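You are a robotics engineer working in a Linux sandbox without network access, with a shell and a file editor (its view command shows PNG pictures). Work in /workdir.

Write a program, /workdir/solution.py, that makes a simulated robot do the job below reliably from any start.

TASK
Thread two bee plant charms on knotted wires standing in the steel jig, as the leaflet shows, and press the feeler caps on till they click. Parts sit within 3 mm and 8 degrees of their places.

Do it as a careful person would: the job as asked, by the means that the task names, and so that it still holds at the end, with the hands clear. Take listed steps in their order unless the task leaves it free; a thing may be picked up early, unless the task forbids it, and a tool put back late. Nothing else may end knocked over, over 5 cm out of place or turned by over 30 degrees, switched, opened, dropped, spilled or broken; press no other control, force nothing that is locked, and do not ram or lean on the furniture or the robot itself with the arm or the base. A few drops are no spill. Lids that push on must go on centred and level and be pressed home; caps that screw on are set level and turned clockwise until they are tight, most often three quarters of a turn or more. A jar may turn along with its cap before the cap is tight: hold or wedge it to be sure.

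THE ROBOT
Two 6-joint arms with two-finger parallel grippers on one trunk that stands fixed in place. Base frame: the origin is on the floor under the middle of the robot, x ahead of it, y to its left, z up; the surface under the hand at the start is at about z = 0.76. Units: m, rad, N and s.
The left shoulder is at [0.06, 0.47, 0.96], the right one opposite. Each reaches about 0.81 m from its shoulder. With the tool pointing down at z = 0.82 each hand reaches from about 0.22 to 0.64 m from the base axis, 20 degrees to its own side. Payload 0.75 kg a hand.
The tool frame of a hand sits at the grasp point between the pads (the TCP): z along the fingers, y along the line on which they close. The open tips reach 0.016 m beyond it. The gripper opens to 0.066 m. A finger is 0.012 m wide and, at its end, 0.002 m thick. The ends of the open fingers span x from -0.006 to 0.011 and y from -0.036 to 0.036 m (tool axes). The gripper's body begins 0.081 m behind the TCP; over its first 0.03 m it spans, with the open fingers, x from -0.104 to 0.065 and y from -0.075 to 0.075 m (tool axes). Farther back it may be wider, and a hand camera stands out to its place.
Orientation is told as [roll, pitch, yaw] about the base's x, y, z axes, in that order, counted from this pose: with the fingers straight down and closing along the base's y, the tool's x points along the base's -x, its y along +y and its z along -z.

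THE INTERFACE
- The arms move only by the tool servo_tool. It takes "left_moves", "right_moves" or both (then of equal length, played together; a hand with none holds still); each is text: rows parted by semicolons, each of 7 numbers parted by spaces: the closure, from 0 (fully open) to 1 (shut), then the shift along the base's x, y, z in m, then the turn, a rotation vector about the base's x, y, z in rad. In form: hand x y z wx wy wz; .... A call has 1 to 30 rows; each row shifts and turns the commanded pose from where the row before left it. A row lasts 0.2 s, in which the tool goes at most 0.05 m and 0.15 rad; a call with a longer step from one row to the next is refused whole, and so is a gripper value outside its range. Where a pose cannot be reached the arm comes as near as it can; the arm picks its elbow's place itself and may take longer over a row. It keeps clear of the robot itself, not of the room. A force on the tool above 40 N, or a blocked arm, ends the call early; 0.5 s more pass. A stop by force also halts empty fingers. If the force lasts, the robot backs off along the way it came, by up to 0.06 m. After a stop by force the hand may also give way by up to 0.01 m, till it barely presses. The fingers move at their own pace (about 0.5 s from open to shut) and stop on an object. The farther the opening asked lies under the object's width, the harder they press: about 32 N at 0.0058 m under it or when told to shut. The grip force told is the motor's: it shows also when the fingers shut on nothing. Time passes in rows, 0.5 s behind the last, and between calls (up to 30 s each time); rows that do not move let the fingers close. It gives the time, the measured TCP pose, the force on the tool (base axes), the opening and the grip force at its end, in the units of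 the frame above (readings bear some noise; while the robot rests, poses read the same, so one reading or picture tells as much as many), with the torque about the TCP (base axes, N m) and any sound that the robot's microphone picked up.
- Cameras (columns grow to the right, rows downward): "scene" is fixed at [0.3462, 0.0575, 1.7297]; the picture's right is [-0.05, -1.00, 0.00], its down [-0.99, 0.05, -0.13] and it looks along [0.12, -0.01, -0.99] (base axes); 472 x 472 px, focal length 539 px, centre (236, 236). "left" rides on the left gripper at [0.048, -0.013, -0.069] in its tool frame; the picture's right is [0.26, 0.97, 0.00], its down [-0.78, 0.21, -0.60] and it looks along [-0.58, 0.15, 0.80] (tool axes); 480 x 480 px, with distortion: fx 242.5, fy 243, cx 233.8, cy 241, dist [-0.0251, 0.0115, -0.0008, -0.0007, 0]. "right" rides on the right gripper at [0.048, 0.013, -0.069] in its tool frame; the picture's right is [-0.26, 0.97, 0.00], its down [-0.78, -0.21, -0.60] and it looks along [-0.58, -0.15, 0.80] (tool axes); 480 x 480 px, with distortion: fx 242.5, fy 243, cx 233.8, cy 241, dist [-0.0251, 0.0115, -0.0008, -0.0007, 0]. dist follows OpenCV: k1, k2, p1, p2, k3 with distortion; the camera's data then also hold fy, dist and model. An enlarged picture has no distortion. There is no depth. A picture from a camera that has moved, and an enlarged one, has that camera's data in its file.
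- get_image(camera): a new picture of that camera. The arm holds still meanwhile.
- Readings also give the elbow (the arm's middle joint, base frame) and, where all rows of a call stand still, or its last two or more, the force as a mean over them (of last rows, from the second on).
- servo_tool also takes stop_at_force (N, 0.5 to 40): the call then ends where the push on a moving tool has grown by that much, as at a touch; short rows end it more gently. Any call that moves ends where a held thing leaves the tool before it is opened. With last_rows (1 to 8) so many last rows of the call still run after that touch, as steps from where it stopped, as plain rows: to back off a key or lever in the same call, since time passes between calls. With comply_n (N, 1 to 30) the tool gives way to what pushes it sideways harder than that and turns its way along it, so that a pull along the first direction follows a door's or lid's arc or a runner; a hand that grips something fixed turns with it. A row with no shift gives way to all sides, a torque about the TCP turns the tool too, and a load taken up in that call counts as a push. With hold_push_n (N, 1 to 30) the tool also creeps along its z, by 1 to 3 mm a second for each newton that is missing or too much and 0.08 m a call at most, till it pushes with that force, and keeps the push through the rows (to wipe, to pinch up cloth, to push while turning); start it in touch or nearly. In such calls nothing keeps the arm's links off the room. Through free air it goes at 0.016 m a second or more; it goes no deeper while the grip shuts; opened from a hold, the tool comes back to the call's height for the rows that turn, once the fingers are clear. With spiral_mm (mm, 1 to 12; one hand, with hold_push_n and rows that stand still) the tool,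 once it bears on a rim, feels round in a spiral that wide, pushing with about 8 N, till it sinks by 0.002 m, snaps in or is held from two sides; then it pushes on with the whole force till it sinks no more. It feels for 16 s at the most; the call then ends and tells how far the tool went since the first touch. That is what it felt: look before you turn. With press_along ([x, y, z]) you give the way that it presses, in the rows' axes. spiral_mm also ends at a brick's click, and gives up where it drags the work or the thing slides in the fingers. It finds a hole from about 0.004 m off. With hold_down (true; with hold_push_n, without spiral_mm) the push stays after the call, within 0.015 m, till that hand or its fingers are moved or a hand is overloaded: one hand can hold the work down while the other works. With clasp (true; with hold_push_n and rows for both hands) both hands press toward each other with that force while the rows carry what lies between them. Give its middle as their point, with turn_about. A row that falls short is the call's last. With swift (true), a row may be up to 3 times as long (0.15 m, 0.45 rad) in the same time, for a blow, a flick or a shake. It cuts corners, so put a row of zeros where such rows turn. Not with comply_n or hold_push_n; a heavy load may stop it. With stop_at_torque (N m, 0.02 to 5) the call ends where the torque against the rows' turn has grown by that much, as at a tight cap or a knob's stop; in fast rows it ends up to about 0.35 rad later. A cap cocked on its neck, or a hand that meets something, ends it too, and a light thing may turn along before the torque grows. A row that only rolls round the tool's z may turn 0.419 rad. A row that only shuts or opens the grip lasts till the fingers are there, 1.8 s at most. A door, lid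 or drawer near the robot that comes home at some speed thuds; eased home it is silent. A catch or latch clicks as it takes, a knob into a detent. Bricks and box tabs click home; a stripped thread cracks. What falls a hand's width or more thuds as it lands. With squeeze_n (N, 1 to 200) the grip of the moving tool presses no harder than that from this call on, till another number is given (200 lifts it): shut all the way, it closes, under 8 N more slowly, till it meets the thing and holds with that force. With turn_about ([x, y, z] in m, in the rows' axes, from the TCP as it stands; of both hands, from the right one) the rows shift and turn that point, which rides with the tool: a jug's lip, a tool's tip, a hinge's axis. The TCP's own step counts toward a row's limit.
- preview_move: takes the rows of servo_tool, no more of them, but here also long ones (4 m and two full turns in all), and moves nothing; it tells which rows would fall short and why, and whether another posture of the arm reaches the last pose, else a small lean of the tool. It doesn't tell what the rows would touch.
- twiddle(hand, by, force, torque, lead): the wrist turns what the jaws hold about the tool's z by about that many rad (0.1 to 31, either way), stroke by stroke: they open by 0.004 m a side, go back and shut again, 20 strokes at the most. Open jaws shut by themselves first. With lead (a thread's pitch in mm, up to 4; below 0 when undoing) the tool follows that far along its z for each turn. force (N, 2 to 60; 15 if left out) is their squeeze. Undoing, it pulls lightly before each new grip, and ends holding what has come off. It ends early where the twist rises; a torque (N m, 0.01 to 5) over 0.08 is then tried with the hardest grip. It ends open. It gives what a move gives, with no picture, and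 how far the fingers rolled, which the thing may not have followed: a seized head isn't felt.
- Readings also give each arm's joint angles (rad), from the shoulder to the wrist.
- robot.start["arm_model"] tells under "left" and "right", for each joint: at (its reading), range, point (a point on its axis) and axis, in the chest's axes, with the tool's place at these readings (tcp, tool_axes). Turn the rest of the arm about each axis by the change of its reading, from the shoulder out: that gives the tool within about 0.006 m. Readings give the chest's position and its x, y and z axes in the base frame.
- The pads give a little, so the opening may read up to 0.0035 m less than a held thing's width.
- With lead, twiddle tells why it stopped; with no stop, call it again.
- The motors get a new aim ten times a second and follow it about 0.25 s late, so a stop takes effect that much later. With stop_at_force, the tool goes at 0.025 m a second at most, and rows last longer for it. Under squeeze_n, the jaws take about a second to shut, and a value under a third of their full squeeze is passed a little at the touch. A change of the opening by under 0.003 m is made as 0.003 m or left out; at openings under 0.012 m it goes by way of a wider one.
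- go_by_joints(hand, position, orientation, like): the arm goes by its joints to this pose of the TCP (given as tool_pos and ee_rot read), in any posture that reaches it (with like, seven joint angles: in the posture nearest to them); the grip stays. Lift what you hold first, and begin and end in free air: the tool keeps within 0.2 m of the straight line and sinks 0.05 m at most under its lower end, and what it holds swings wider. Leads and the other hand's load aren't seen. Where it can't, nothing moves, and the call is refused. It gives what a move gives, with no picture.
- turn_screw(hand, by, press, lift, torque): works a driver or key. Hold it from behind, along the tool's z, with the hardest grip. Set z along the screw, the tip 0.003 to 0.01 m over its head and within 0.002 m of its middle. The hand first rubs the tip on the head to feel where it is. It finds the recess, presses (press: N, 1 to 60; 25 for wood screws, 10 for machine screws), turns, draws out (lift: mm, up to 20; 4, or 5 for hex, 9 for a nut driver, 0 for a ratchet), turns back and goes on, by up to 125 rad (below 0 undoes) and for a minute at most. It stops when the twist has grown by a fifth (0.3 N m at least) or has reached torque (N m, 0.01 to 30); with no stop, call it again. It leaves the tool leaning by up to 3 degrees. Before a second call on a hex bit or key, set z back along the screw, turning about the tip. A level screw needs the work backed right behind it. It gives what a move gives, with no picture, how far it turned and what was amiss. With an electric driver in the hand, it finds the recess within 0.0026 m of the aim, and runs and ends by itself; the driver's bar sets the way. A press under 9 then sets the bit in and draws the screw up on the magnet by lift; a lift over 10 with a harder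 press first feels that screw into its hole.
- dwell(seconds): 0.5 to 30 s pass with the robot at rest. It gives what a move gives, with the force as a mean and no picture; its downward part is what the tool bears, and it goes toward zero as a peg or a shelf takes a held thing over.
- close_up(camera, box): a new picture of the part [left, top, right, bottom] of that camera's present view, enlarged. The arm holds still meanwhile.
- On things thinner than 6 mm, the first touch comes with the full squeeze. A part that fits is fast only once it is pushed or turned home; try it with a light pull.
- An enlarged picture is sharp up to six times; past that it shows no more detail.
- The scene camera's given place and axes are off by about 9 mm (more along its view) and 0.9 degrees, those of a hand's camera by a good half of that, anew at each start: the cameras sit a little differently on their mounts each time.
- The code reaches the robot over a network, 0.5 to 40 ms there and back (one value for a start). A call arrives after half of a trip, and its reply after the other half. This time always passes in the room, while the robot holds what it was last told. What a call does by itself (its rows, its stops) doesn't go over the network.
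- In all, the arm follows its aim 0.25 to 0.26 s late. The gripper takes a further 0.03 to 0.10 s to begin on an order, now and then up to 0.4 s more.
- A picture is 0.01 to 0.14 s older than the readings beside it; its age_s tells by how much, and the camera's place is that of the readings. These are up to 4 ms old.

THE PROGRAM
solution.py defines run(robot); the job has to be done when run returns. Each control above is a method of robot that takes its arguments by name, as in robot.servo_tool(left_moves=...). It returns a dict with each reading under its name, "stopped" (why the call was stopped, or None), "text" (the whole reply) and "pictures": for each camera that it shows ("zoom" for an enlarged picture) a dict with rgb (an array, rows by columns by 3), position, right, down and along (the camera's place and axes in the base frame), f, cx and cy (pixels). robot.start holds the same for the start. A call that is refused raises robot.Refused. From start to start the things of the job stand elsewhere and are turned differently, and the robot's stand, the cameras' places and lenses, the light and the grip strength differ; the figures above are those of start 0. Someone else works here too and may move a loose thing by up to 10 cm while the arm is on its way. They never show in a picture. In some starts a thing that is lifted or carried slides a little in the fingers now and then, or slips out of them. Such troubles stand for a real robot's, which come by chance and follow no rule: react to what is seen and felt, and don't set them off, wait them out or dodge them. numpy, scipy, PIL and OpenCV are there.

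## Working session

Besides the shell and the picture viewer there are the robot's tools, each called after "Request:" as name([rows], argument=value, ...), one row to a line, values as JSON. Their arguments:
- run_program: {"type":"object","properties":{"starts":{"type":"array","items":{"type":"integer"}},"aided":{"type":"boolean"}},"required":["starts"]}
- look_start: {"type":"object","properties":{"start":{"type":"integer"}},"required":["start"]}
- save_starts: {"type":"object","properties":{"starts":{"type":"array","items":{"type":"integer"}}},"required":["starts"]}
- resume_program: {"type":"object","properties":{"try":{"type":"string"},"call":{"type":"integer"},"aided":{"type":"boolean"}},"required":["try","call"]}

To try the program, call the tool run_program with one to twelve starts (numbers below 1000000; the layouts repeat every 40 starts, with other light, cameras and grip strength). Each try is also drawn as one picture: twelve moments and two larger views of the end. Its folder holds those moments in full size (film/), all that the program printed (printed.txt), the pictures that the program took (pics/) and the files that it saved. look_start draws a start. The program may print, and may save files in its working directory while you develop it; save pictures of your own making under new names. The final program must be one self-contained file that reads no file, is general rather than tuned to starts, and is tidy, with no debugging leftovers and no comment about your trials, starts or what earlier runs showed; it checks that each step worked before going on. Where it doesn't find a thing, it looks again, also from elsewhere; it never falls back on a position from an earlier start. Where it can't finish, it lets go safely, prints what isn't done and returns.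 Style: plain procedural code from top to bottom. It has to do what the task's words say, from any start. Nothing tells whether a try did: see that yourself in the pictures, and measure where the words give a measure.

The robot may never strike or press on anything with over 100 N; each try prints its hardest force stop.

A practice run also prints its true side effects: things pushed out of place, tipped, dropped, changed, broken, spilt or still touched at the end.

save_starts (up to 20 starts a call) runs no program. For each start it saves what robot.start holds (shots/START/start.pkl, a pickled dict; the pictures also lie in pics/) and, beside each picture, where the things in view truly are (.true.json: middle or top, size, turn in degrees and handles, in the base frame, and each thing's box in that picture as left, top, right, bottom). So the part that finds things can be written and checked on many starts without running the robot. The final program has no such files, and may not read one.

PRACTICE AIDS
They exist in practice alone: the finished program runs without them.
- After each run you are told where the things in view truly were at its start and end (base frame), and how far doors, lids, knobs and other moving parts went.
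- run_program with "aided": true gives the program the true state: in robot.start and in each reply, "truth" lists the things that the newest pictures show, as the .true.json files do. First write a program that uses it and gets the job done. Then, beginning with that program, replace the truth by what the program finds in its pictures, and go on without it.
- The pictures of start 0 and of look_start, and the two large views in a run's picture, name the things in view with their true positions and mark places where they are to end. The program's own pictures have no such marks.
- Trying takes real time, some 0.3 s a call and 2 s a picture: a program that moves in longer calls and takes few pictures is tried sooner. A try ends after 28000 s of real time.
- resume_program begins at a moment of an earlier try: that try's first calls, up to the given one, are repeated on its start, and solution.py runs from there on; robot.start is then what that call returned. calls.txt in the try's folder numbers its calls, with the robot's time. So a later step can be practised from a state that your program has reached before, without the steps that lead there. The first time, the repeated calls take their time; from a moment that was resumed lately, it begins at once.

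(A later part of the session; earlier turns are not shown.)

```bash
cd /workdir; cat src/10_base.py src/15_room.py src/20_camera.py
```

```text
"""Threads two bee charms on the wires of the jig and presses their caps on.

Lengths are in mm, angles in rad unless a name or comment says degrees. The world frame
lies on the table under the middle of the pin board: x away from the robot, y along the
board, z up. Poses are 4 x 4 matrices.
"""
import cv2
import numpy as np
from scipy.spatial import ConvexHull
from scipy.spatial.transform import Rotation

HANDS = ("left", "right")
SIDE = {"left": 1, "right": -1}
OTHER = {"left": "right", "right": "left"}
UP = np.array([0.0, 0.0, 1.0])
RNG = np.random.default_rng(0)

# What is known of the robot and the bench; run() fills it.
STATE = {}
ARM = {}


# ---------------------------------------------------------------- geometry

def unit(v):
    v = np.asarray(v, float)
    return v / (np.linalg.norm(v, axis=-1, keepdims=True) + 1e-12)


def length(v):
    return np.linalg.norm(v, axis=-1)


def frame(rotation=np.eye(3), place=(0, 0, 0)):
    rotation, place = np.asarray(rotation, float), np.asarray(place, float)
    pose = np.zeros(np.broadcast_shapes(rotation.shape[:-2], place.shape[:-1]) + (4, 4))
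    pose[..., :3, :3], pose[..., :3, 3], pose[..., 3, 3] = rotation, place, 1
    return pose


def shift(place):
    return frame(np.eye(3), place)


def spin(axis, angle):
    """Turn about the x, y or z axis (0, 1, 2)."""
    angle = np.asarray(angle, float)
    pose = np.tile(np.eye(4), angle.shape + (1, 1))
    a, b = (axis + 1) % 3, (axis + 2) % 3
    pose[..., a, a] = pose[..., b, b] = np.cos(angle)
    pose[..., b, a], pose[..., a, b] = np.sin(angle), -np.sin(angle)
    return pose


def inverse(pose):
    back = np.swapaxes(pose[..., :3, :3], -1, -2)
    return frame(back, -(back @ pose[..., :3, 3:])[..., 0])


def carry(pose, points):
    """Points given in a pose's frame, in the frame around it."""
    points = np.asarray(points, float)
    if points.ndim == 1:
        return pose[..., :3, :3] @ points + pose[..., :3, 3]
    return points @ np.swapaxes(pose[..., :3, :3], -1, -2) + pose[..., None, :3, 3]


def nudged(pose, twist):
    """The pose turned about its own origin by twist[:3] and shifted by twist[3:]."""
    return frame(Rotation.from_rotvec(twist[:3]).as_matrix() @ pose[:3, :3], pose[:3, 3] + twist[3:])


def twist_between(start, end):
    turn = Rotation.from_matrix(end[:3, :3] @ start[:3, :3].T).as_rotvec()
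    return np.r_[turn, end[:3, 3] - start[:3, 3]]


def yaw_of(pose):
    return np.arctan2(pose[..., 1, 0], pose[..., 0, 0])


def pointing(place, heading, lean, roll=0):
    """Tool pose with the fingers leaning from straight down toward a heading (degrees)."""
    heading, lean, roll = np.radians(heading), np.radians(lean), np.radians(roll)
    return shift(place) @ spin(2, heading) @ spin(1, np.pi - lean) @ spin(2, roll)


# ---------------------------------------------------------------- kinematics

SHOULDER = np.array([60.0, 470.0, 960.0])
UPPER_ARM = np.array([59.55, 0.0, 300.0])
FOREARM, WRIST = 300.0, 199.8
# The elbow stays bent and the wrist keeps to one side of its straight position.
JOINT_LOW = np.array([-3.0, -1.7, 0.45, -2.95, 0.3, -2.95])
JOINT_HIGH = np.array([3.0, 1.17, 2.9, 2.95, 2.1, 2.95])
# Half the play of each joint: how far its aim can run ahead before friction lets it follow.
PLAY = np.array([2.4, 14.5, 7.5, 2.8, 3.6, 3.0]) * 1e-3
TREMOR = np.array([0.9, 1.3, 2.2, 1.6, 1.3, 2.0]) * 1e-3  # the scatter of the motors' aims
STIFFNESS = np.array([200.0, 260.0, 280.0, 70.0, 125.0, 70.0]) * 1e3  # N mm for each rad


def links(hand, joints):
    """Poses of the elbow, the wrist and the tool in the robot's base frame, by the drawing."""
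    q, side = np.moveaxis(np.asarray(joints, float), -1, 0), SIDE[hand]
    elbow = shift(SHOULDER * [1, side, 1]) @ spin(2, -side * q[0]) @ spin(1, q[1]) @ shift(UPPER_ARM) @ spin(1, q[2])
    wrist = elbow @ shift(FOREARM * UP) @ spin(2, -side * q[3]) @ spin(1, q[4])
    return elbow, wrist, wrist @ spin(2, -side * q[5]) @ shift(WRIST * UP)


def solve_joints(hand, tool):
    """The inverse of links(); NaN where the wrist is out of reach."""
    side, upper = SIDE[hand], length(UPPER_ARM)
    wrist = carry(tool, -WRIST * UP) - SHOULDER * [1, side, 1]
    heading = np.arctan2(wrist[..., 1], wrist[..., 0])
    cosine = (length(wrist) ** 2 - upper ** 2 - FOREARM ** 2) / (2 * upper * FOREARM)
    bend = np.arccos(np.where(np.abs(cosine) < 1, cosine, np.nan))
    crank = np.arctan2(UPPER_ARM[0], UPPER_ARM[2])
    lift = (np.arctan2(length(wrist[..., :2]), wrist[..., 2]) - crank
            - np.arctan2(FOREARM * np.sin(bend), upper + FOREARM * cosine))
    m = spin(1, -lift - bend - crank) @ spin(2, -heading) @ tool
    return np.stack([-side * heading, lift, bend + crank, -side * np.arctan2(m[..., 1, 2], m[..., 0, 2]),
                     np.arccos(np.clip(m[..., 2, 2], -1, 1)), -side * np.arctan2(m[..., 2, 1], -m[..., 2, 0])], -1)


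def jacobian(hand, joints):
    """Turn and shift of the tool (rows) for each joint (columns), in the base frame."""
    tools = links(hand, joints + np.vstack([np.zeros(6), np.eye(6) * 1e-6]))[2]
    return np.array([twist_between(tools[0], moved) for moved in tools[1:]]).T / 1e-6


def tool_pose(hand, joints=None):
    """Where the tool truly is in the world at these joint readings (default: now)."""
    arm = ARM[hand]
    return arm["base"] @ links(hand, (arm["joints"] if joints is None else joints) + arm["offsets"])[2]


def shoulder_of(hand):
    return carry(ARM[hand]["base"], SHOULDER * [1, SIDE[hand], 1])


def joints_for(hand, tool, beyond=0.0):
    """Joint readings that put the tool at a world pose; NaN where there are none in range, or a little beyond it."""
    joints = solve_joints(hand, inverse(ARM[hand]["base"]) @ tool) - ARM[hand]["offsets"]
    return np.where(((joints > JOINT_LOW - beyond) & (joints < JOINT_HIGH + beyond)).all(-1, keepdims=True), joints, np.nan)


def sag(hand, joints):
    """How far each joint hangs beyond its aim under the arm's weight, and its play there."""
    wrist = links(hand, joints)[1][..., :2, 3] - SHOULDER[:2] * [1, SIDE[hand]]
    load = length(wrist)[..., None] / 510 * np.eye(6)[1] + (1 - np.eye(6)[1])
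    return np.array([0, 19.0, 9.0, 0, 0, 0]) * 1e-3 * load, ARM[hand]["play"] * load


# ---------------------------------------------------------------- moving the arms

def take_readings(reply):
    """Merges the joint and tool readings of a reply, and notes sounds and whether a held part is gone."""
    STATE["reply"] = reply
    STATE["heard"] += str(reply.get("heard", ""))
    for hand in HANDS:
        arm = ARM[hand]
        joints = np.delete(np.array(reply[hand + "_joint angles"], float), 2)
        read = frame(Rotation.from_euler("xyz", reply[hand + "_ee_rot"]).as_matrix(),
                     np.array(reply[hand + "_tool_pos"]) * 1e3) @ spin(1, np.pi)
        weight = np.repeat([0.53 / 0.8, 0.53e-3 / 0.12], 3)
        rows = np.vstack([jacobian(hand, joints) * weight[:, None], np.eye(6)])
        gap = twist_between(links(hand, joints)[2], read) * weight
        arm["joints"] = joints + np.linalg.lstsq(rows, np.r_[gap, np.zeros(6)], rcond=None)[0]
        arm["opening"] = reply[hand + "_opening"] * 1e3
        if arm["held"] and arm["opening"] < arm["held"]["width"] - 2.5:
            log("LOST", arm["held"]["kind"], arm["opening"])  #DEV
            forget(arm["held"])
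            arm["held"] = None
        if arm["held"]:
            arm["held"]["pose"] = tool_pose(hand) @ arm["held"]["grip"]


def all_but(thing):
    return [other for other in STATE["things"] if other is not thing]


def forget(thing):
    STATE["things"] = all_but(thing)


def settle_aim(hand):
    """After a long move the motors' aims are known only to lie within the joints' play."""
    arm = ARM[hand]
    hang, play = sag(hand, arm["joints"])
    rest = arm["joints"] - hang
    arm["aim"] = rest + np.clip(arm.get("aim", rest) - rest, -play, play)
    arm["unsure"][:, 0, 0], arm["unsure"][:, 0, 1], arm["unsure"][:, 1, 0] = (0.5 * play + 1e-3) ** 2, 0, 0


def learn_play(hand, moved):
    """A joint that has just moved trails its aim by its play: a Kalman step for the aim and the play."""
    arm = ARM[hand]
    hang, play = sag(hand, arm["joints"])
    slack = arm["aim"] + hang - arm["joints"]
    way = np.where(np.abs(moved) > 1.3e-3, np.sign(moved), np.sign(slack) * (np.abs(slack) > play))
    arm["unsure"][:, 0, 0] += 0.7e-3 ** 2
    for joint in np.flatnonzero(way):
        row = np.array([1, -way[joint] * play[joint] / arm["play"][joint]])
        spread, surprise = arm["unsure"][joint] @ row, way[joint] * play[joint] - slack[joint]
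        variance = row @ spread + TREMOR[joint] ** 2
        gain = spread / variance / (1 + (surprise ** 2 / variance / 7) ** 2)
        arm["aim"][joint] += gain[0] * surprise
        arm["play"][joint] = np.clip(arm["play"][joint] + gain[1] * surprise, 0.6 * PLAY[joint], 1.7 * PLAY[joint])
        arm["unsure"][joint] -= np.outer(gain, spread)


def send_rows(hand, twists, **options):
    """Plays up to 30 rows of turns and shifts (base frame). False if the robot stopped them."""
    text = ";".join("%.4f %.6f %.6f %.6f %.6f %.6f %.6f" % (ARM[hand]["closure"], *row[3:] / 1e3, *row[:3]) for row in twists)
    reply = STATE["robot"].servo_tool(**{hand + "_moves": text}, **options)
    take_readings(reply)
    if reply["stopped"]:
        ARM[hand]["aim"] = ARM[hand]["joints"].copy()
        settle_aim(hand)
    TRACE.append((hand, np.array(twists).sum(0), ARM[hand]["aim"].copy(), ARM[hand]["joints"], reply["clock"], reply["stopped"], np.r_[reply[hand + "_force"], reply[hand + "_torque"]], ARM[hand]["opening"], reply[hand + "_finger_force"]))  #DEV
    note(hand, reply)  #DEV
    return not reply["stopped"]


def send_aims(hand, aims):
    """Takes the motors' aims through these joint angles, one row for each."""
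    tools = links(hand, np.vstack([ARM[hand]["aim"], aims]))[2]
    rows = [twist_between(a, b) for a, b in zip(tools, tools[1:])]
    parts = [int(max(length(row[3:]) / 48, length(row[:3]) / 0.145)) + 1 for row in rows]
    ARM[hand]["aim"] = np.array(aims[-1])
    return send_rows(hand, ([row / n for row, n in zip(rows, parts) for _ in range(n)] + [np.zeros(6)])[:30])


def relax(hand):
    """Takes the aims back to where the arm is, so that it no longer presses on anything."""
    rest = ARM[hand]["joints"] - sag(hand, ARM[hand]["joints"])[0]
    send_aims(hand, np.linspace(ARM[hand]["aim"], rest, int(np.abs(rest - ARM[hand]["aim"]).max() / 0.02) + 2)[1:])
    settle_aim(hand)


def follow(hand, corners, pace=30.0):
    """Runs along straight lines in joint space, aiming past sag and play. Pace is in mm a row."""
    arm, path = ARM[hand], [ARM[hand]["joints"]]
    for corner in corners:
        tools = links(hand, np.linspace(path[-1], corner, 9))[2]
        steps = np.array([twist_between(a, b) for a, b in zip(tools, tools[1:])])
        count = 8 * max(length(steps[:, :3]).max() / 0.1, length(steps[:, 3:]).max() / pace,
                        np.abs(corner - path[-1]).max() / 8 / 0.15)
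        path += list(np.linspace(path[-1], corner, int(np.ceil(count)) + 1)[1:])
    path = np.array(path)
    hang, play = sag(hand, path[1:])
    aims = path[1:] - hang + play * np.tanh(np.diff(path, axis=0) / 5e-4)
    for first in range(0, len(aims), 24):
        wanted = path[:first + 25][-1]
        done = send_aims(hand, aims[first:first + 24]) and np.abs(arm["joints"] - wanted).max() < 0.06
        if not done and pushed(hand, 7):
            relax(hand)
        settle_aim(hand)
        if not done:
            log("fell short", hand, arm["joints"], wanted, STATE["reply"]["text"][:300])  #DEV
            return False
    return True


def pushed(hand, by=5.0):
    """Whether the force on the tool is more than the joints' friction explains, which is mostly level."""
    return length(np.multiply(STATE["reply"][hand + "_force"], [0.4, 0.4, 1])) > by


def tip_slopes(hand, tip):
    """Where a tool point is in the world, and how far it goes for each joint's turn."""
    places = carry(tool_pose(hand, ARM[hand]["joints"] + np.vstack([np.zeros(6), np.eye(6) * 1e-6])), tip)
    return places[0], (places[1:] - places[0]) / 1e-6


def step_to(hand, tip, goal, heading):
    """One pure shift of the aim that brings a tool point on along a heading, toward a world goal.

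    Turns are taken in coarse jumps, so fine moves only shift. The shift is chosen by trying many
    against the joints' play and the scatter of the motors' aims.
    """
    arm, before = ARM[hand], ARM[hand]["joints"]
    hang, play = sag(hand, before)
    per_shift = arm["base"][:3, :3] @ np.linalg.inv(jacobian(hand, arm["aim"]))[:, 3:].T
    place, per_joint = tip_slopes(hand, tip)
    scatter = RNG.normal(0, 0.5, (12, 1, 3)) @ per_shift + RNG.normal(0, 1, (12, 1, 6)) * np.sqrt(arm["unsure"][:, 0, 0])
    slacks = arm["aim"] + hang - before + np.vstack([scatter, -scatter])
    best, least = goal - place, 0.8 * (goal - place) @ heading
    for spread, count in ((4.0, 500), (1.5, 200), (0.6, 150), (0.25, 80)):
        shifts = best + np.vstack([np.zeros(3), RNG.normal(0, spread, (count, 3))])
        shifts += np.outer(np.maximum(least - shifts @ heading, 0), heading)
        ahead = slacks + shifts @ per_shift
        miss = (ahead - np.clip(ahead, -play, play)) @ per_joint + place - goal
        cost = (miss ** 2).sum(-1) - 0.5 * miss[..., 2] ** 2 - 0.4 * (miss @ heading) ** 2
        best = shifts[(cost.mean(0) + 0.002 * length(shifts) ** 2).argmin()]
    best = best @ arm["base"][:3, :3]
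    aim = solve_joints(hand, shift(best) @ links(hand, arm["aim"])[2])
    if np.isnan(aim).any():
        return False
    arm["aim"], count = aim, int(length(best) / 5) + 1
    done = send_rows(hand, [np.r_[0, 0, 0, best / count]] * count + [np.zeros(6)])
    if not pushed(hand, 4):
        learn_play(hand, arm["joints"] - before)
    return done


def glide(hand, tip, goal, stride=4.0, within=1.0, heading=None):
    """Brings a tool point to a world goal in small steps that never turn back. False if it is held up.

    It comes along the given heading, or else straight from where it is.
    """
    heading = unit(goal - carry(tool_pose(hand), tip) if heading is None else heading)
    for _ in range(int(length(goal - carry(tool_pose(hand), tip)) / stride) + 14):
        left = (goal - carry(tool_pose(hand), tip)) @ heading
        log("    glide", carry(tool_pose(hand), tip) - goal + left * heading, round(left, 1), STATE["reply"][hand + "_force"])  #DEV
        if left < within:
            return True
        ahead = goal - heading * (left - left / np.ceil(left / stride))
        if not step_to(hand, tip, ahead, heading) or pushed(hand):
            break
    return (goal - carry(tool_pose(hand), tip)) @ heading < within


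def set_fingers(hand, opening, squeeze=200):
    ARM[hand]["closure"] = float(np.clip(1 - opening / 66, 0, 1))
    send_rows(hand, [np.zeros(6)] * 2, squeeze_n=squeeze)


# ---------------------------------------------------------------- the hand's shape, obstacles and paths
< truncated lines 330-547 >
...e_view(whole, pose), at), half, size - half)
    box = [float(edge) for edge in np.r_[middle - half, middle + half]]
    view = make_view(STATE["robot"].close_up(camera=camera, box=box)["pictures"]["zoom"], pose)
    view.update(camera=camera, slack=slack, slopes=tone_slopes(view["rgb"], 1.1),
                arms={hand: (ARM[hand]["joints"], ARM[hand]["opening"]) for hand in HANDS})
    keep(view)  #DEV
    return view


def sample(image, pixels):
    """Interpolates a grey or colour image; the border goes on outside it."""
    flat = np.float32(pixels).reshape(-1, pixels.shape[-2] if pixels.ndim > 2 else 1, 2)
    values = cv2.remap(image, flat, None, cv2.INTER_LINEAR, borderMode=cv2.BORDER_REPLICATE)
    return values.reshape(pixels.shape[:-1] + image.shape[2:])


def in_picture(view, pixels, border=3):
    return ((pixels > border) & (pixels < len(view["rgb"]) - 1 - border)).all(-1)


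def peak(scores, places):
    """Place and height of the highest score in each row, between the samples."""
    index, row = scores[:, 1:-1].argmax(1) + 1, np.arange(len(scores))
    before, top, after = scores[row, index - 1], scores[row, index], scores[row, index + 1]
    bend = np.clip((before - after) / (2 * (before - 2 * top + after) - 1e-9), -1, 1)
    return places[index] + bend * (places[1] - places[0]), top


def pixel_slopes(view, points, normals):
    """How many pixels each point moves along its picture normal for 1 mm along each world axis."""
    local = carry(inverse(view["pose"]), points)
    inward = -(normals * local[:, :2]).sum(1, keepdims=True) / local[:, 2:]
    return np.hstack([normals, inward]) @ view["pose"][:3, :3].T * view["f"] / local[:, 2:]


# ---------------------------------------------------------------- the board, and calibration on it

TABLE_HEIGHT = 760.0
CALIBRATION_POSES = (
    (-130, 90, 250, -10, 0, 0), (-120, 130, 190, -5, 35, 0), (-150, 40, 180, -20, 15, 35), (-40, 190, 185, -85, 30, -10),
    (-110, 220, 200, -60, -10, -30), (20, 120, 230, -50, 35, 130), (10, 90, 230, -35, 35, -130), (-60, 60, 190, -50, 25, 10))


def blueness(view):
    return cv2.GaussianBlur(view["rgb"][..., 2] - view["rgb"][..., 0], (0, 0), 0.7)


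def find_board(pictures):
    """Rough pose of the board in the base frame, from its blue mat."""
    grid = np.stack(np.meshgrid(np.arange(200, 850, 5.0), np.arange(-500, 500, 5.0), [TABLE_HEIGHT + MAT_TOP]), -1)[:, :, 0]
    votes = np.zeros(grid.shape[:2], np.float32)
    for camera, picture in pictures.items():
        view = make_view(picture, camera_frame(picture))
        pixels = project(view, grid)
        blue, bright = sample(blueness(view), pixels) > 25, sample(view["rgb"].max(2), pixels) > 70
        votes += np.where(blue, 1, -0.5 * bright) * in_picture(view, pixels) * (1 if camera == "scene" else 0.3)
    best = (-np.inf, None)
    for yaw in np.radians(np.arange(-40, 41, 2)):
        local = np.abs(carry(spin(2, -yaw), grid[:91, :91] - grid[45, 45])[..., :2]) - MAT
        mat = np.where(local.max(-1) < 0, 1, -1.0 * (local.max(-1) < 25)).astype(np.float32)
        fit = cv2.filter2D(votes, -1, mat, borderType=cv2.BORDER_CONSTANT)
        if fit.max() > best[0]:
            place = grid[np.unravel_index(fit.argmax(), fit.shape)]
            best = (fit.max(), shift(place - MAT_TOP * UP) @ spin(2, yaw))
    return best[1]


def board_edges():
    """Points on the edges of the mat and of the jig's top: place, direction, way to the blue side, on the mat."""
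    rows = []
    for pose, half, height, way in ((np.eye(4), MAT, MAT_TOP, -1), (STATE["jig"], JIG, JIG_TOP, 1)):
        for across in (0, 1):
            out, along = pose[:3, across], pose[:3, 1 - across]
            for side in (-1, 1):
                for run in np.arange(2, 2 * half[1 - across], 4.5) - half[1 - across]:
                    place = carry(pose, height * UP) + out * side * half[across] + along * run
                    rows.append(np.r_[place, along, out * side * way, way < 0])
    rows = np.array(rows)
    return rows[:, :3], rows[:, 3:6], rows[:, 6:9], rows[:, 9] > 0


def rising_edge(image, usable, pixels, normals, reach):
    places = np.arange(-reach - 1.5, reach + 1.6, 0.5)
    line = pixels[:, None] + places[:, None] * normals[:, None]
    values = sample(image, line)
    rise = (values[:, 4:] - values[:, :-4]) * (in_picture(dict(rgb=image), line) & (sample(usable, line) > 0.9))[:, 2:-2]
    return peak(rise, places[2:-2])


def fit_board(view, reaches):
    """Camera pose from the board's edges, a matrix that whitens its error, and how many points fit; None if too few do."""
    view, start = dict(view), view["pose"]
    points, along, to_blue, on_mat = board_edges()
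    blue, not_red = blueness(view), cv2.GaussianBlur(-view["rgb"][..., 0], (0, 0), 0.5)
    dark = (cv2.GaussianBlur(view["rgb"].max(2), (0, 0), 1) < 62) & (blue < 12)
    usable = 1 - cv2.dilate(np.float32(dark), np.ones((7, 7)))
    for reach in reaches:
        pixels = project(view, points)
        normals = unit(project(view, points + along * 0.1) - pixels)[:, ::-1] * [-1, 1]
        normals *= np.sign(((project(view, points + to_blue * 0.1) - pixels) * normals).sum(1))[:, None]
        gap, rise = rising_edge(blue, usable, pixels, normals, reach)
        good = (rise > np.where(on_mat, 35, 14)) & (on_mat | (reach < 15))
        good &= carry(inverse(view["pose"]), points)[:, 2] > 20
        if reach <= 3:
            sharper, rise = rising_edge(not_red, usable, pixels, normals, reach)
            good, gap = good & (rise > 10) & (np.abs(sharper - gap) < 1.2), sharper
        if good.sum() < 40:
            return None
        seen, normals = (pixels + gap[:, None] * normals)[good], normals[good]
        for slack in (3, 3, 1, 1, 1, 1):
            miss = ((seen - project(view, points[good])) * normals).sum(1)
            slopes = pixel_slopes(view, points[good], normals)
            rows = -np.hstack([np.cross(points[good] - view["pose"][:3, 3], slopes), slopes])
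            scale = max(0.4, 0.15 * reach) * slack
            weight = 1 / (1 + (miss / scale) ** 2) ** 2
            prior = np.diag(np.repeat([0.08, 15.0], 3) ** -2) * scale ** 2 * (10 if reach > 5 else 0.1)
            normal = rows.T @ (rows * weight[:, None]) + prior
            pull = rows.T @ (weight * miss) - prior @ twist_between(start, view["pose"])
            view["pose"] = nudged(view["pose"], np.linalg.solve(normal, pull))
    fitting = np.abs(miss) < 0.8
    if fitting.sum() < 40 or fitting.mean() < 0.7:
        return None
    covariance = np.linalg.inv(normal) * 0.8 ** 2 + np.diag(np.repeat([1.5e-3, 0.4], 3) ** 2)
    return view["pose"], np.linalg.inv(np.linalg.cholesky(covariance)), fitting.sum()


def search_board(view):
    """Like fit_board(), for a camera that may be some centimetres from where it is thought to be."""
    fits = [fit_board(dict(view, pose=shift([x, y, 0]) @ view["pose"]), (30, 20, 12, 6, 3, 2)) for x in (0, -25, 25) for y in (0, -40, 40)]
    fits = [fit for fit in fits if fit]
    return next((fit for fit in fits if fit[2] > max(other[2] for other in fits) - 8), None)


def calibrate(hand, sightings, drawn_base, drawn_mount, pad_seen=None):
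    """Fits joint offsets, the arm's base and the camera's mount to sightings: joints and a fit of the board."""
    spread = np.r_[0.03, 0.03, 0.03, 0.05, 0.05, 0.08, 0.01, 0.01, 0.04, 20, 20, 6, 0.008, 0.008, 0.008, 5, 5, 5]
    joints = np.array([sighting[0] for sighting in sightings])
    shoulder = shift(SHOULDER * [1, SIDE[hand], 1])

    def misses(scaled):
        values = scaled * spread
        ARM[hand].update(offsets=values[:6], mount=nudged(drawn_mount, values[12:]),
                         base=nudged(drawn_base @ shoulder, values[6:12]) @ inverse(shoulder))
        cameras = tool_pose(hand, joints) @ ARM[hand]["mount"]
        pad = np.zeros(3) if pad_seen is None else (carry(ARM[hand]["mount"], pad_seen) - PAD) / [0.15, 0.05, 0.25]
        return np.array([whiten @ twist_between(camera, seen) for camera, (_, seen, whiten, _) in zip(cameras, sightings)]
                        + [np.r_[pad, 0, 0, 0]])

    scaled, trust = np.zeros(18), np.ones((len(sightings) + 1, 1))
    for _ in range(6):
        miss = misses(scaled)
        rows = np.array([((misses(scaled + step) - miss) * trust).ravel() for step in np.eye(18) * 1e-4]).T / 1e-4
        scaled -= np.linalg.solve(rows.T @ rows + np.eye(18), rows.T @ (miss * trust).ravel() + scaled)
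        trust = 1 / np.sqrt(1 + (length(misses(scaled))[:, None] / 5) ** 2)
    return length(misses(scaled))[:-1]


def find_pad(hand, views):
    """Where the middle of the pads lies in the camera's frame, from the outline of the fingers."""
    SHAPES["fingers"] = fingers_shape(ARM[hand]["opening"])
    aloft = shift(600 * UP)
    copies = [dict(view, pose=aloft @ ARM[hand]["mount"], arms={}, slack=0.01) for view in views]
    fit = refine("fingers", aloft @ shift(PAD), copies, (0.002, 0.002, 0.002, 2, 2, 2), reaches=(2.5, 2.5, 1.5, 1, 0.7, 0.7))
    log("pad", hand, fit["pose"][:3, 3] - 600 * UP - PAD, round(fit["score"], 2))  #DEV
    return carry(inverse(copies[0]["pose"]), fit["pose"][:3, 3])


def calibrate_arm(hand):
    """Looks at the board from several postures and fits the arm's true geometry. Returns the views."""
    drawn, views, sightings = (ARM[hand]["base"], ARM[hand]["mount"]), [], []
    shape_fingers(hand, 66)
    for row in CALIBRATION_POSES:
        if not travel(hand, posture(hand, *row)):
            log("calibration pose left out", hand, row)  #DEV
            continue
        views.append(look(hand))
        fit = search_board(views[-1]) if len(sightings) < 4 else fit_board(views[-1], (12, 6, 3, 2))
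        if fit:
            sightings.append((ARM[hand]["joints"], *fit))
            calibrate(hand, sightings, *drawn)
    sightings = []
    for view in views:
        view["pose"] = tool_pose(hand, view["arms"][hand][0]) @ ARM[hand]["mount"]
        fit = fit_board(view, (12, 6, 3, 2))
        if fit:
            sightings.append((view["arms"][hand][0], *fit))
            view["pose"] = fit[0]
    miss = calibrate(hand, sightings, *drawn, find_pad(hand, views)) if sightings else np.zeros(0)
    log("calibrated", hand, len(views), miss.round(1), (ARM[hand]["offsets"] * 1e3).round(0), twist_between(drawn[1], ARM[hand]["mount"]) * [1e3, 1e3, 1e3, 1, 1, 1])  #DEV
    return views if (miss < 8).sum() >= 4 else None


def calibrate_arms():
    """Calibrates both arms on the board. Returns their views, or None if it isn't seen well enough."""
    for _ in range(3):
        for hand in HANDS * 2:
            park(hand)
        base, views = inverse(find_board(STATE["robot"].get_image(camera="scene")["pictures"])), []
        log("board", base[:3, 3], "was", ARM["left"]["base"][:3, 3])  #DEV
        for hand in HANDS:
            park(OTHER[hand])
            ARM[hand]["base"] = base
            views.append(calibrate_arm(hand))
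            base = ARM[hand]["base"]
        log("shoulders", shoulder_of("left"), shoulder_of("right"))  #DEV
        if all(views) and abs(length(shoulder_of("left") - shoulder_of("right")) - 2 * SHOULDER[1]) < 15:
            return views[0] + views[1]
    return None


def wake(robot):
    """Takes the first readings and a first guess at where the board and the cameras are."""
    STATE.clear()
    STATE.update(robot=robot, things=[], capped=[], in_vain={}, heard="", jig=shift([*JIG_MIDDLE, 0]), table=np.eye(4))
    pictures = robot.start["pictures"]
    base = inverse(find_board(pictures))
    for hand in HANDS:
        ARM[hand] = dict(base=base, offsets=np.zeros(6), closure=0.0, held=None, sweep=[], play=PLAY.copy(),
                         unsure=np.array([np.diag([0, (share * play) ** 2]) for play, share in zip(PLAY, (0.3, 0.1, 0.1, 0.2, 0.15, 0.2))]))
    take_readings(robot.start)
    for hand in HANDS:
        settle_aim(hand)
        ARM[hand]["mount"] = inverse(links(hand, ARM[hand]["joints"])[2]) @ camera_frame(pictures[hand])


# ---------------------------------------------------------------- places to look from

def effort(hand, joints):
    """How far postures are from the present one, with a surcharge near the ends of the joints' ranges."""
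    room = np.minimum(joints - JOINT_LOW, JOINT_HIGH - joints)
    return np.abs(joints - ARM[hand]["joints"]) @ [1, 1, 1, 0.4, 0.5, 0.3] + 8 * np.maximum(0.2 - room, 0).sum(-1)


def viewpoints(hand, at, size, distances, elevations, count=14000):
    """Random free postures from which neither arm hides a thing of some size from a hand's camera, and the cameras' places."""
    arm, other, draw = ARM[hand], ARM[OTHER[hand]], lambda low, high: RNG.uniform(low, high, count)
    distance, aside = draw(*distances), np.radians(draw(-4, 42))
    sight = shift(at) @ spin(2, draw(-np.pi, np.pi)) @ spin(1, np.radians(90 + draw(*elevations)))
    tools = (sight @ shift(-np.outer(distance, UP)) @ spin(2, RNG.vonmises(0, 1.0, count)) @ spin(1, aside)
             @ shift(-arm["mount"][:3, 3]))
    joints = joints_for(hand, tools)
    fingers = np.array(finger_balls(arm["opening"]))
    offsets = fingers[:, :3] - arm["mount"][:3, 3]
    toward = np.c_[-np.sin(aside), np.zeros(count), np.cos(aside)]
    ahead, local = toward @ offsets.T, toward @ arm["mount"][:3, :3]
    off_line = np.sqrt(np.maximum(length(offsets) ** 2 - ahead ** 2, 0)) - fingers[:, 3]
    usable = ~np.isnan(joints[:, 0]) & (off_line > ahead / distance[:, None] * size / 2).all(1)
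    usable &= np.arctan(np.abs(local[:, :2]).max(1) / local[:, 2]) + 0.65 * size / distance < 0.76
    joints, cameras = joints[usable], (tools[usable] @ arm["mount"])[:, :3, 3]
    if len(joints):
        centres, radii = arm_balls(OTHER[hand], other["joints"], other["opening"])
        line = at + (cameras - at)[:, None] * np.linspace(0.15, 0.9, 16)[:, None]
        usable = gaps(line, np.zeros(1), boxes(centres[radii > 9], 0, radii[radii > 9])).min(1) > 5
        usable &= clearance(hand, joints, arm["opening"], obstacles(hand)) > 12
        joints, cameras = joints[usable], cameras[usable]
    return joints, cameras


def place_camera(hand, marks, size, distances, elevations, dislike, without):
    """Brings a hand's camera to where it sees some world points. dislike() is a cost for the side that it looks from."""
    at, other = marks.mean(0), OTHER[hand]
    shape_fingers(hand, 66)
    joints, cameras = viewpoints(hand, at, size, distances, elevations)
    cost = 0.25 * effort(hand, joints) + length(cameras - at) / 100 + dislike(unit(cameras - at))
    solids = screens(dict(camera=hand, arms={other: (ARM[other]["joints"], ARM[other]["opening"])}), without)
    choices = np.argsort(cost)[:500]
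    cost = cost[choices] + [6 * hidden(cameras[choice], marks, solids).any(1).mean() for choice in choices]
    return any(travel(hand, joints[choice]) for choice in choices[np.argsort(cost)[:24:6]])
```

```bash
cd /workdir; cat src/15_room.py; sed -n 1,45p src/20_camera.py
```

```text
# ---------------------------------------------------------------- the hand's shape, obstacles and paths

TIP = 16.3  # the fingers end this far beyond the tool's origin
PAD = np.array([4.0, 0.0, 13.0])  # where they hold small things
BOARD, MAT, MAT_TOP = np.array([85.0, 200.0]), np.array([79.0, 194.0]), 10.1
JIG_MIDDLE, JIG, JIG_TOP = np.array([10.0, 0.0]), np.array([24.0, 55.0]), 38.0
BLOCKS, BLOCK_TOP, DISH = np.array([[54.0, 95.0], [54.0, -95.0]]), 34.0, (160.0, 275.0)
PEGS = [(x, y * side) for x, y in ((2, 90), (2, 130), (2, 172), (54, 158), (-50, 105), (-50, 155)) for side in (1, -1)]
PARK = (-190, 330, 270, 0, 0, 0)
RAISED = np.outer([0, 0.05, 0.12, 0.22, 0.35], np.eye(6)[1])  # lifts of the whole arm at the shoulder


def finger_section(depth, opening):
    """Limits in x and the inner and outer y of a finger at a depth behind its end."""
    inner, root = opening / 2 + 0.108 * min(depth, 34), max(depth - 34, 0)
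    return (max(-0.9 - 0.364 * depth - 0.1 * root, -32), 8.8 + 0.2 * depth + 0.25 * root,
            inner, inner + min(1.45 + 0.34 * depth + 0.45 * root, 28))


def finger_balls(opening):
    """The fingers as balls (x, y, z, radius) in the tool frame, with more margin farther from the tips."""
    balls = []
    for depth in (0.7, 3.5, 7, 11.5, 17, 25, 35, 47, 60, 74):
        low, high, inner, outer = finger_section(depth, opening)
        radius = (outer - inner) / 2
        for x in np.linspace(low + radius, high - radius, 4 if depth < 10 else 3):
            balls += [(x, side * (inner + radius), TIP - depth, radius + 0.06 * depth) for side in (1, -1)]
    return balls


def hand_balls(hand, opening):
    balls = finger_balls(opening) + [(x, y, -88, 27) for x in (-12, 12) for y in (-58, -29, 0, 29, 58)]
    balls += [(*(ARM[hand]["mount"][:3, 3] + [3, 0, -11]), 18), (32, -13 * SIDE[hand], -84, 12)]
    balls += [(-10, 0, -125, 40), (-10, 0, -160, 40), (0, 0, -200, 42), (-55, 0, -120, 22), (-95, 10, -116, 36), (-95, -10, -116, 36)]
    return np.array(balls, float)


def arm_balls(hand, joints, opening, load=None):
    """Centres in the world and radii of the balls of a hand, its forearm and what it holds."""
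    balls = hand_balls(hand, opening)
    balls = balls if load is None else np.vstack([load, balls])
    elbow, wrist, tool = (ARM[hand]["base"] @ link for link in links(hand, joints + ARM[hand]["offsets"]))
    forearm = carry(elbow, np.outer([0, 60, 120, 180, 235], UP))
    return np.concatenate([carry(tool, balls[:, :3]), forearm], -2), np.r_[balls[:, 3], [36.0] * 5]


def boxes(centres, halves=0.0, radii=0.0):
    """Obstacles are rounded boxes: centre, half sizes, radius."""
    centres = np.reshape(centres, (-1, 3))
    return np.hstack([centres, np.broadcast_to(halves, centres.shape), np.broadcast_to(radii, len(centres))[:, None]])


def bench():
    """Table, board, jig, blocks, dish, pegs, the clutter behind and beside them, and the robot's trunk."""
    return np.vstack([
        boxes([0, 0, -50], [1000, 1000, 50]), boxes([0, 0, 0], [*BOARD, MAT_TOP]),
        boxes(STATE["jig"][:3, 3], np.abs(STATE["jig"][:3, :3]) @ [*JIG, JIG_TOP]),
        boxes([[*block, 0] for block in BLOCKS], [11, 11, BLOCK_TOP]), boxes(carry(STATE["table"], [*DISH, 0]), [36, 36, 5], 22),
        boxes([[*peg, 11] for peg in PEGS], 0, 5), boxes([[*peg, 15] for peg in PEGS], [0, 0, 5], 1),
        boxes(carry(STATE["table"], [[400, y, 0] for y in range(-800, 801, 200)]), [195, 110, 270]),
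        boxes(carry(STATE["table"], [[x, y, 0] for x in range(-400, 201, 200) for y in (700, -700)]), [110, 310, 110]),
        boxes(carry(ARM["left"]["base"], [0, 0, 700]), [165, 560, 230])])


def obstacles(hand, without=(), anywhere=20):
    """Everything that a hand keeps clear of, but for the named things. An unseen part of some height may lie anywhere."""
    other = OTHER[hand]
    centres, radii = arm_balls(other, np.array([ARM[other]["joints"], *ARM[other]["sweep"]]), ARM[other]["opening"])
    stout = (radii > 6) | (np.arange(len(radii)) % 4 == 0)
    found = [bench(), boxes([0, 0, 0], [1000, 1000, anywhere]), boxes([0, 0, 0], [*BOARD, MAT_TOP + anywhere])]
    found += [boxes(balls[stout], 0, radii[stout] + 8) for balls in centres]
    found += [thing_boxes(thing) for thing in STATE["things"] if all(thing is not skip for skip in without)]
    return np.vstack(found)


def gaps(centres, radii, things, far=30.0):
    """Free distance from each ball to the nearest obstacle, up to a distance that counts as far."""
    flat, sizes = np.float32(centres).reshape(-1, 3), np.broadcast_to(radii, centres.shape[:-1]).ravel()
    order = np.argsort(flat[:, 2] - sizes)
    flat, sizes = flat[order].T.copy(), np.float32(sizes[order])
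    low, high = np.minimum.accumulate(flat - sizes, 1) - far, np.maximum.accumulate(flat + sizes, 1) + far
    reach = things[:, 3:6] + things[:, 6:]
    counts = np.searchsorted(flat[2] - sizes, things[:, 2] + reach[:, 2] + far)
    near = (counts > 0) & ((things[:, :3] + reach > low[:, counts - 1].T) & (things[:, :3] - reach < high[:, counts - 1].T)).all(1)
    nearest = far + sizes
    for thing, count in zip(np.float32(things[near]), counts[near]):
        outside = np.abs(flat[:, :count] - thing[:3, None]) - thing[3:6, None]
        distance = np.sqrt((np.maximum(outside, 0) ** 2).sum(0)) + np.minimum(outside.max(0), 0)
        np.minimum(nearest[:count], distance - thing[6], out=nearest[:count])
    found = np.empty_like(nearest)
    found[order] = nearest - sizes
    return found.reshape(centres.shape[:-1])


def clearance(hand, joints, opening, things, load=None, far=15.0):
    """Least free distance of the arm in each posture, also between its wrist box and its own forearm."""
    centres, radii = arm_balls(hand, joints, opening, load)
    own = length(centres[..., -7:-5, None, :] - centres[..., None, -5:, :]).min((-1, -2)) - 62
    return np.minimum(gaps(centres, radii, things, far).min(-1), np.where(own < 0, own, far))


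def retreats(hand, joints):
    """Postures to back off to: raised at the shoulder, or with the tool shifted up and back in various ways."""
    tool = tool_pose(hand, joints)
    ways = unit(UP - RNG.uniform(0, 2, (40, 1)) * tool[:3, 2] + RNG.normal(0, 0.25, (40, 3))) * RNG.uniform(30, 130, (40, 1))
    shifted = joints_for(hand, shift(ways) @ tool)
    return np.vstack([joints - RAISED, shifted[np.abs(shifted - joints).max(1) < 0.7]])


def free_way(hand, goal, margin, wander):
    """Postures that lead to a goal posture clear of everything, lifting over things if need be; None if none do."""
    arm, held = ARM[hand], ARM[hand]["held"]
    start, things = arm["joints"], obstacles(hand, [held])
    load = None if held is None else load_balls(held["kind"], held["grip"])
    ends = np.array([start, goal])
    room, end_tips = clearance(hand, ends, arm["opening"], things, load) - 1.5, tool_pose(hand, ends)[:, :3, 3]
    if room[1] < -2:
        log("goal blocked", hand, room)  #DEV
        return None

    def clear(*corners):
        path = np.vstack([np.linspace(a, b, int(np.abs(b - a) @ [70, 70, 50, 20, 25, 12]) + 2) for a, b in zip(corners, corners[1:])])
        needed = np.minimum((room + 0.15 * length(tool_pose(hand, path)[:, None, :3, 3] - end_tips)).min(1), margin)
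        return all((clearance(hand, path[first::5], arm["opening"], things, load) >= needed[first::5]).all()
                   for first in (0, 2, 4, 1, 3) if first < len(path))

    for way in sorted(([start - a, goal - b] for a in RAISED for b in RAISED if not wander), key=lambda way: -way[0][1] - way[1][1]):
        if clear(start, *way, goal):
            return way + [goal]
    leaving, coming = ([back for back in retreats(hand, end) if clear(end, back)] or [end] for end in ends)
    for _ in range(500):
        first, last = RNG.choice(leaving), RNG.choice(coming)
        middle = first + RNG.uniform() * (last - first) + RNG.normal(-RAISED[4], [0.25, 0.25, 0.3, 0.4, 0.3, 0.4]) * RNG.uniform(0.3, 1.1)
        way = [first, np.clip(middle, JOINT_LOW, JOINT_HIGH), last]
        if clear(*way):
            return way + [goal]
    log("no way for", hand, room)  #DEV
    return None


def travel(hand, goal):
    """Goes to a posture, by another way if the arm falls short. False if it doesn't get there."""
    for attempt in range(0 if np.isnan(goal).any() else 3):
        corners = free_way(hand, goal, 12, attempt > 0) or free_way(hand, goal, 7, True)
        if corners is None or follow(hand, corners):
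            return corners is not None
    return False


def posture(hand, x, y, z, heading, lean, roll):
    """Joint readings for a tool place and attitude over the table, told for the left hand; the right one mirrors them."""
    return joints_for(hand, STATE["table"] @ pointing((x, y * SIDE[hand], z), heading * SIDE[hand], lean, roll * SIDE[hand]))


def park(hand):
    goal = posture(hand, *PARK)
    return np.abs(goal - ARM[hand]["joints"]).max() < 0.05 or travel(hand, goal)


def shape_fingers(hand, opening, squeeze=200):
    """Opens or shuts the empty fingers, at the parking place if something is in their way where they are."""
    arm, things = ARM[hand], obstacles(hand, anywhere=0)
    if abs(opening - arm["opening"]) > 1:
        if min(clearance(hand, arm["joints"], between, things) for between in np.linspace(arm["opening"], opening, 9)) < 5:
            park(hand)
        set_fingers(hand, opening, squeeze)


def straight(hand, goal, pace=10.0):
    """Takes the tool along a straight line to a pose, or as far along it as the arm reaches."""
    start = tool_pose(hand)
    twist = twist_between(start, goal)
    count = int(length(twist[3:]) / 15 + length(twist[:3]) / 0.1) + 1
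    poses = np.array([nudged(start, twist * share) for share in np.linspace(0, 1, count + 1)[1:]])
    corners = joints_for(hand, poses, 0.08)
    usable = np.abs(np.diff(np.vstack([ARM[hand]["joints"], corners]), axis=0)).max(1) < 0.5
    corners = corners[np.cumsum(~usable) == 0]
    return len(corners) > 0 and follow(hand, corners, pace) and len(corners) == count


# ---------------------------------------------------------------- pictures

def camera_frame(picture):
    left, _, right = np.linalg.svd(np.array([picture["right"], picture["down"], picture["along"]]).T)
    return frame(left @ right, np.array(picture["position"]) * 1e3)


def make_view(picture, pose):
    return dict(rgb=np.asarray(picture["rgb"], np.float32), pose=pose, f=picture["f"],
                centre=np.array([picture["cx"], picture["cy"]]) - 0.5)


def camera_pose(hand):
    return tool_pose(hand) @ ARM[hand]["mount"]


def project(view, points):
    local = carry(inverse(view["pose"]), points)
    return local[..., :2] / np.maximum(local[..., 2:], 1) * view["f"] + view["centre"]


def rays(view, pixels):
    """World directions through pixels, scaled to a depth of one."""
    flat = (np.asarray(pixels, float) - view["centre"]) / view["f"]
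    return np.concatenate([flat, np.ones_like(flat[..., :1])], -1) @ view["pose"][:3, :3].T


def look(camera, at=None, span=60.0, slack=0.5):
    """An undistorted picture: the whole view, or about span mm across around a world point.

    Its slack is how many mm things may show aside from where the camera's pose puts them.
    """
    whole = STATE["robot"].start["pictures"][camera]
    size, pose = whole["rgb"].shape[0], camera_pose(camera)
    middle, half = np.full(2, size / 2), size / 2
    if at is not None:
        local = carry(inverse(pose), at)
        half = np.clip(span / 2 / max(local[2], 1) * whole["f"], size / 12, size / 2)
        middle = np.clip(project(make_view(whole, pose), at), half, size - half)
    box = [float(edge) for edge in np.r_[middle - half, middle + half]]
    view = make_view(STATE["robot"].close_up(camera=camera, box=box)["pictures"]["zoom"], pose)
    view.update(camera=camera, slack=slack, slopes=tone_slopes(view["rgb"], 1.1),
                arms={hand: (ARM[hand]["joints"], ARM[hand]["opening"]) for hand in HANDS})
    keep(view)  #DEV
    return view
```

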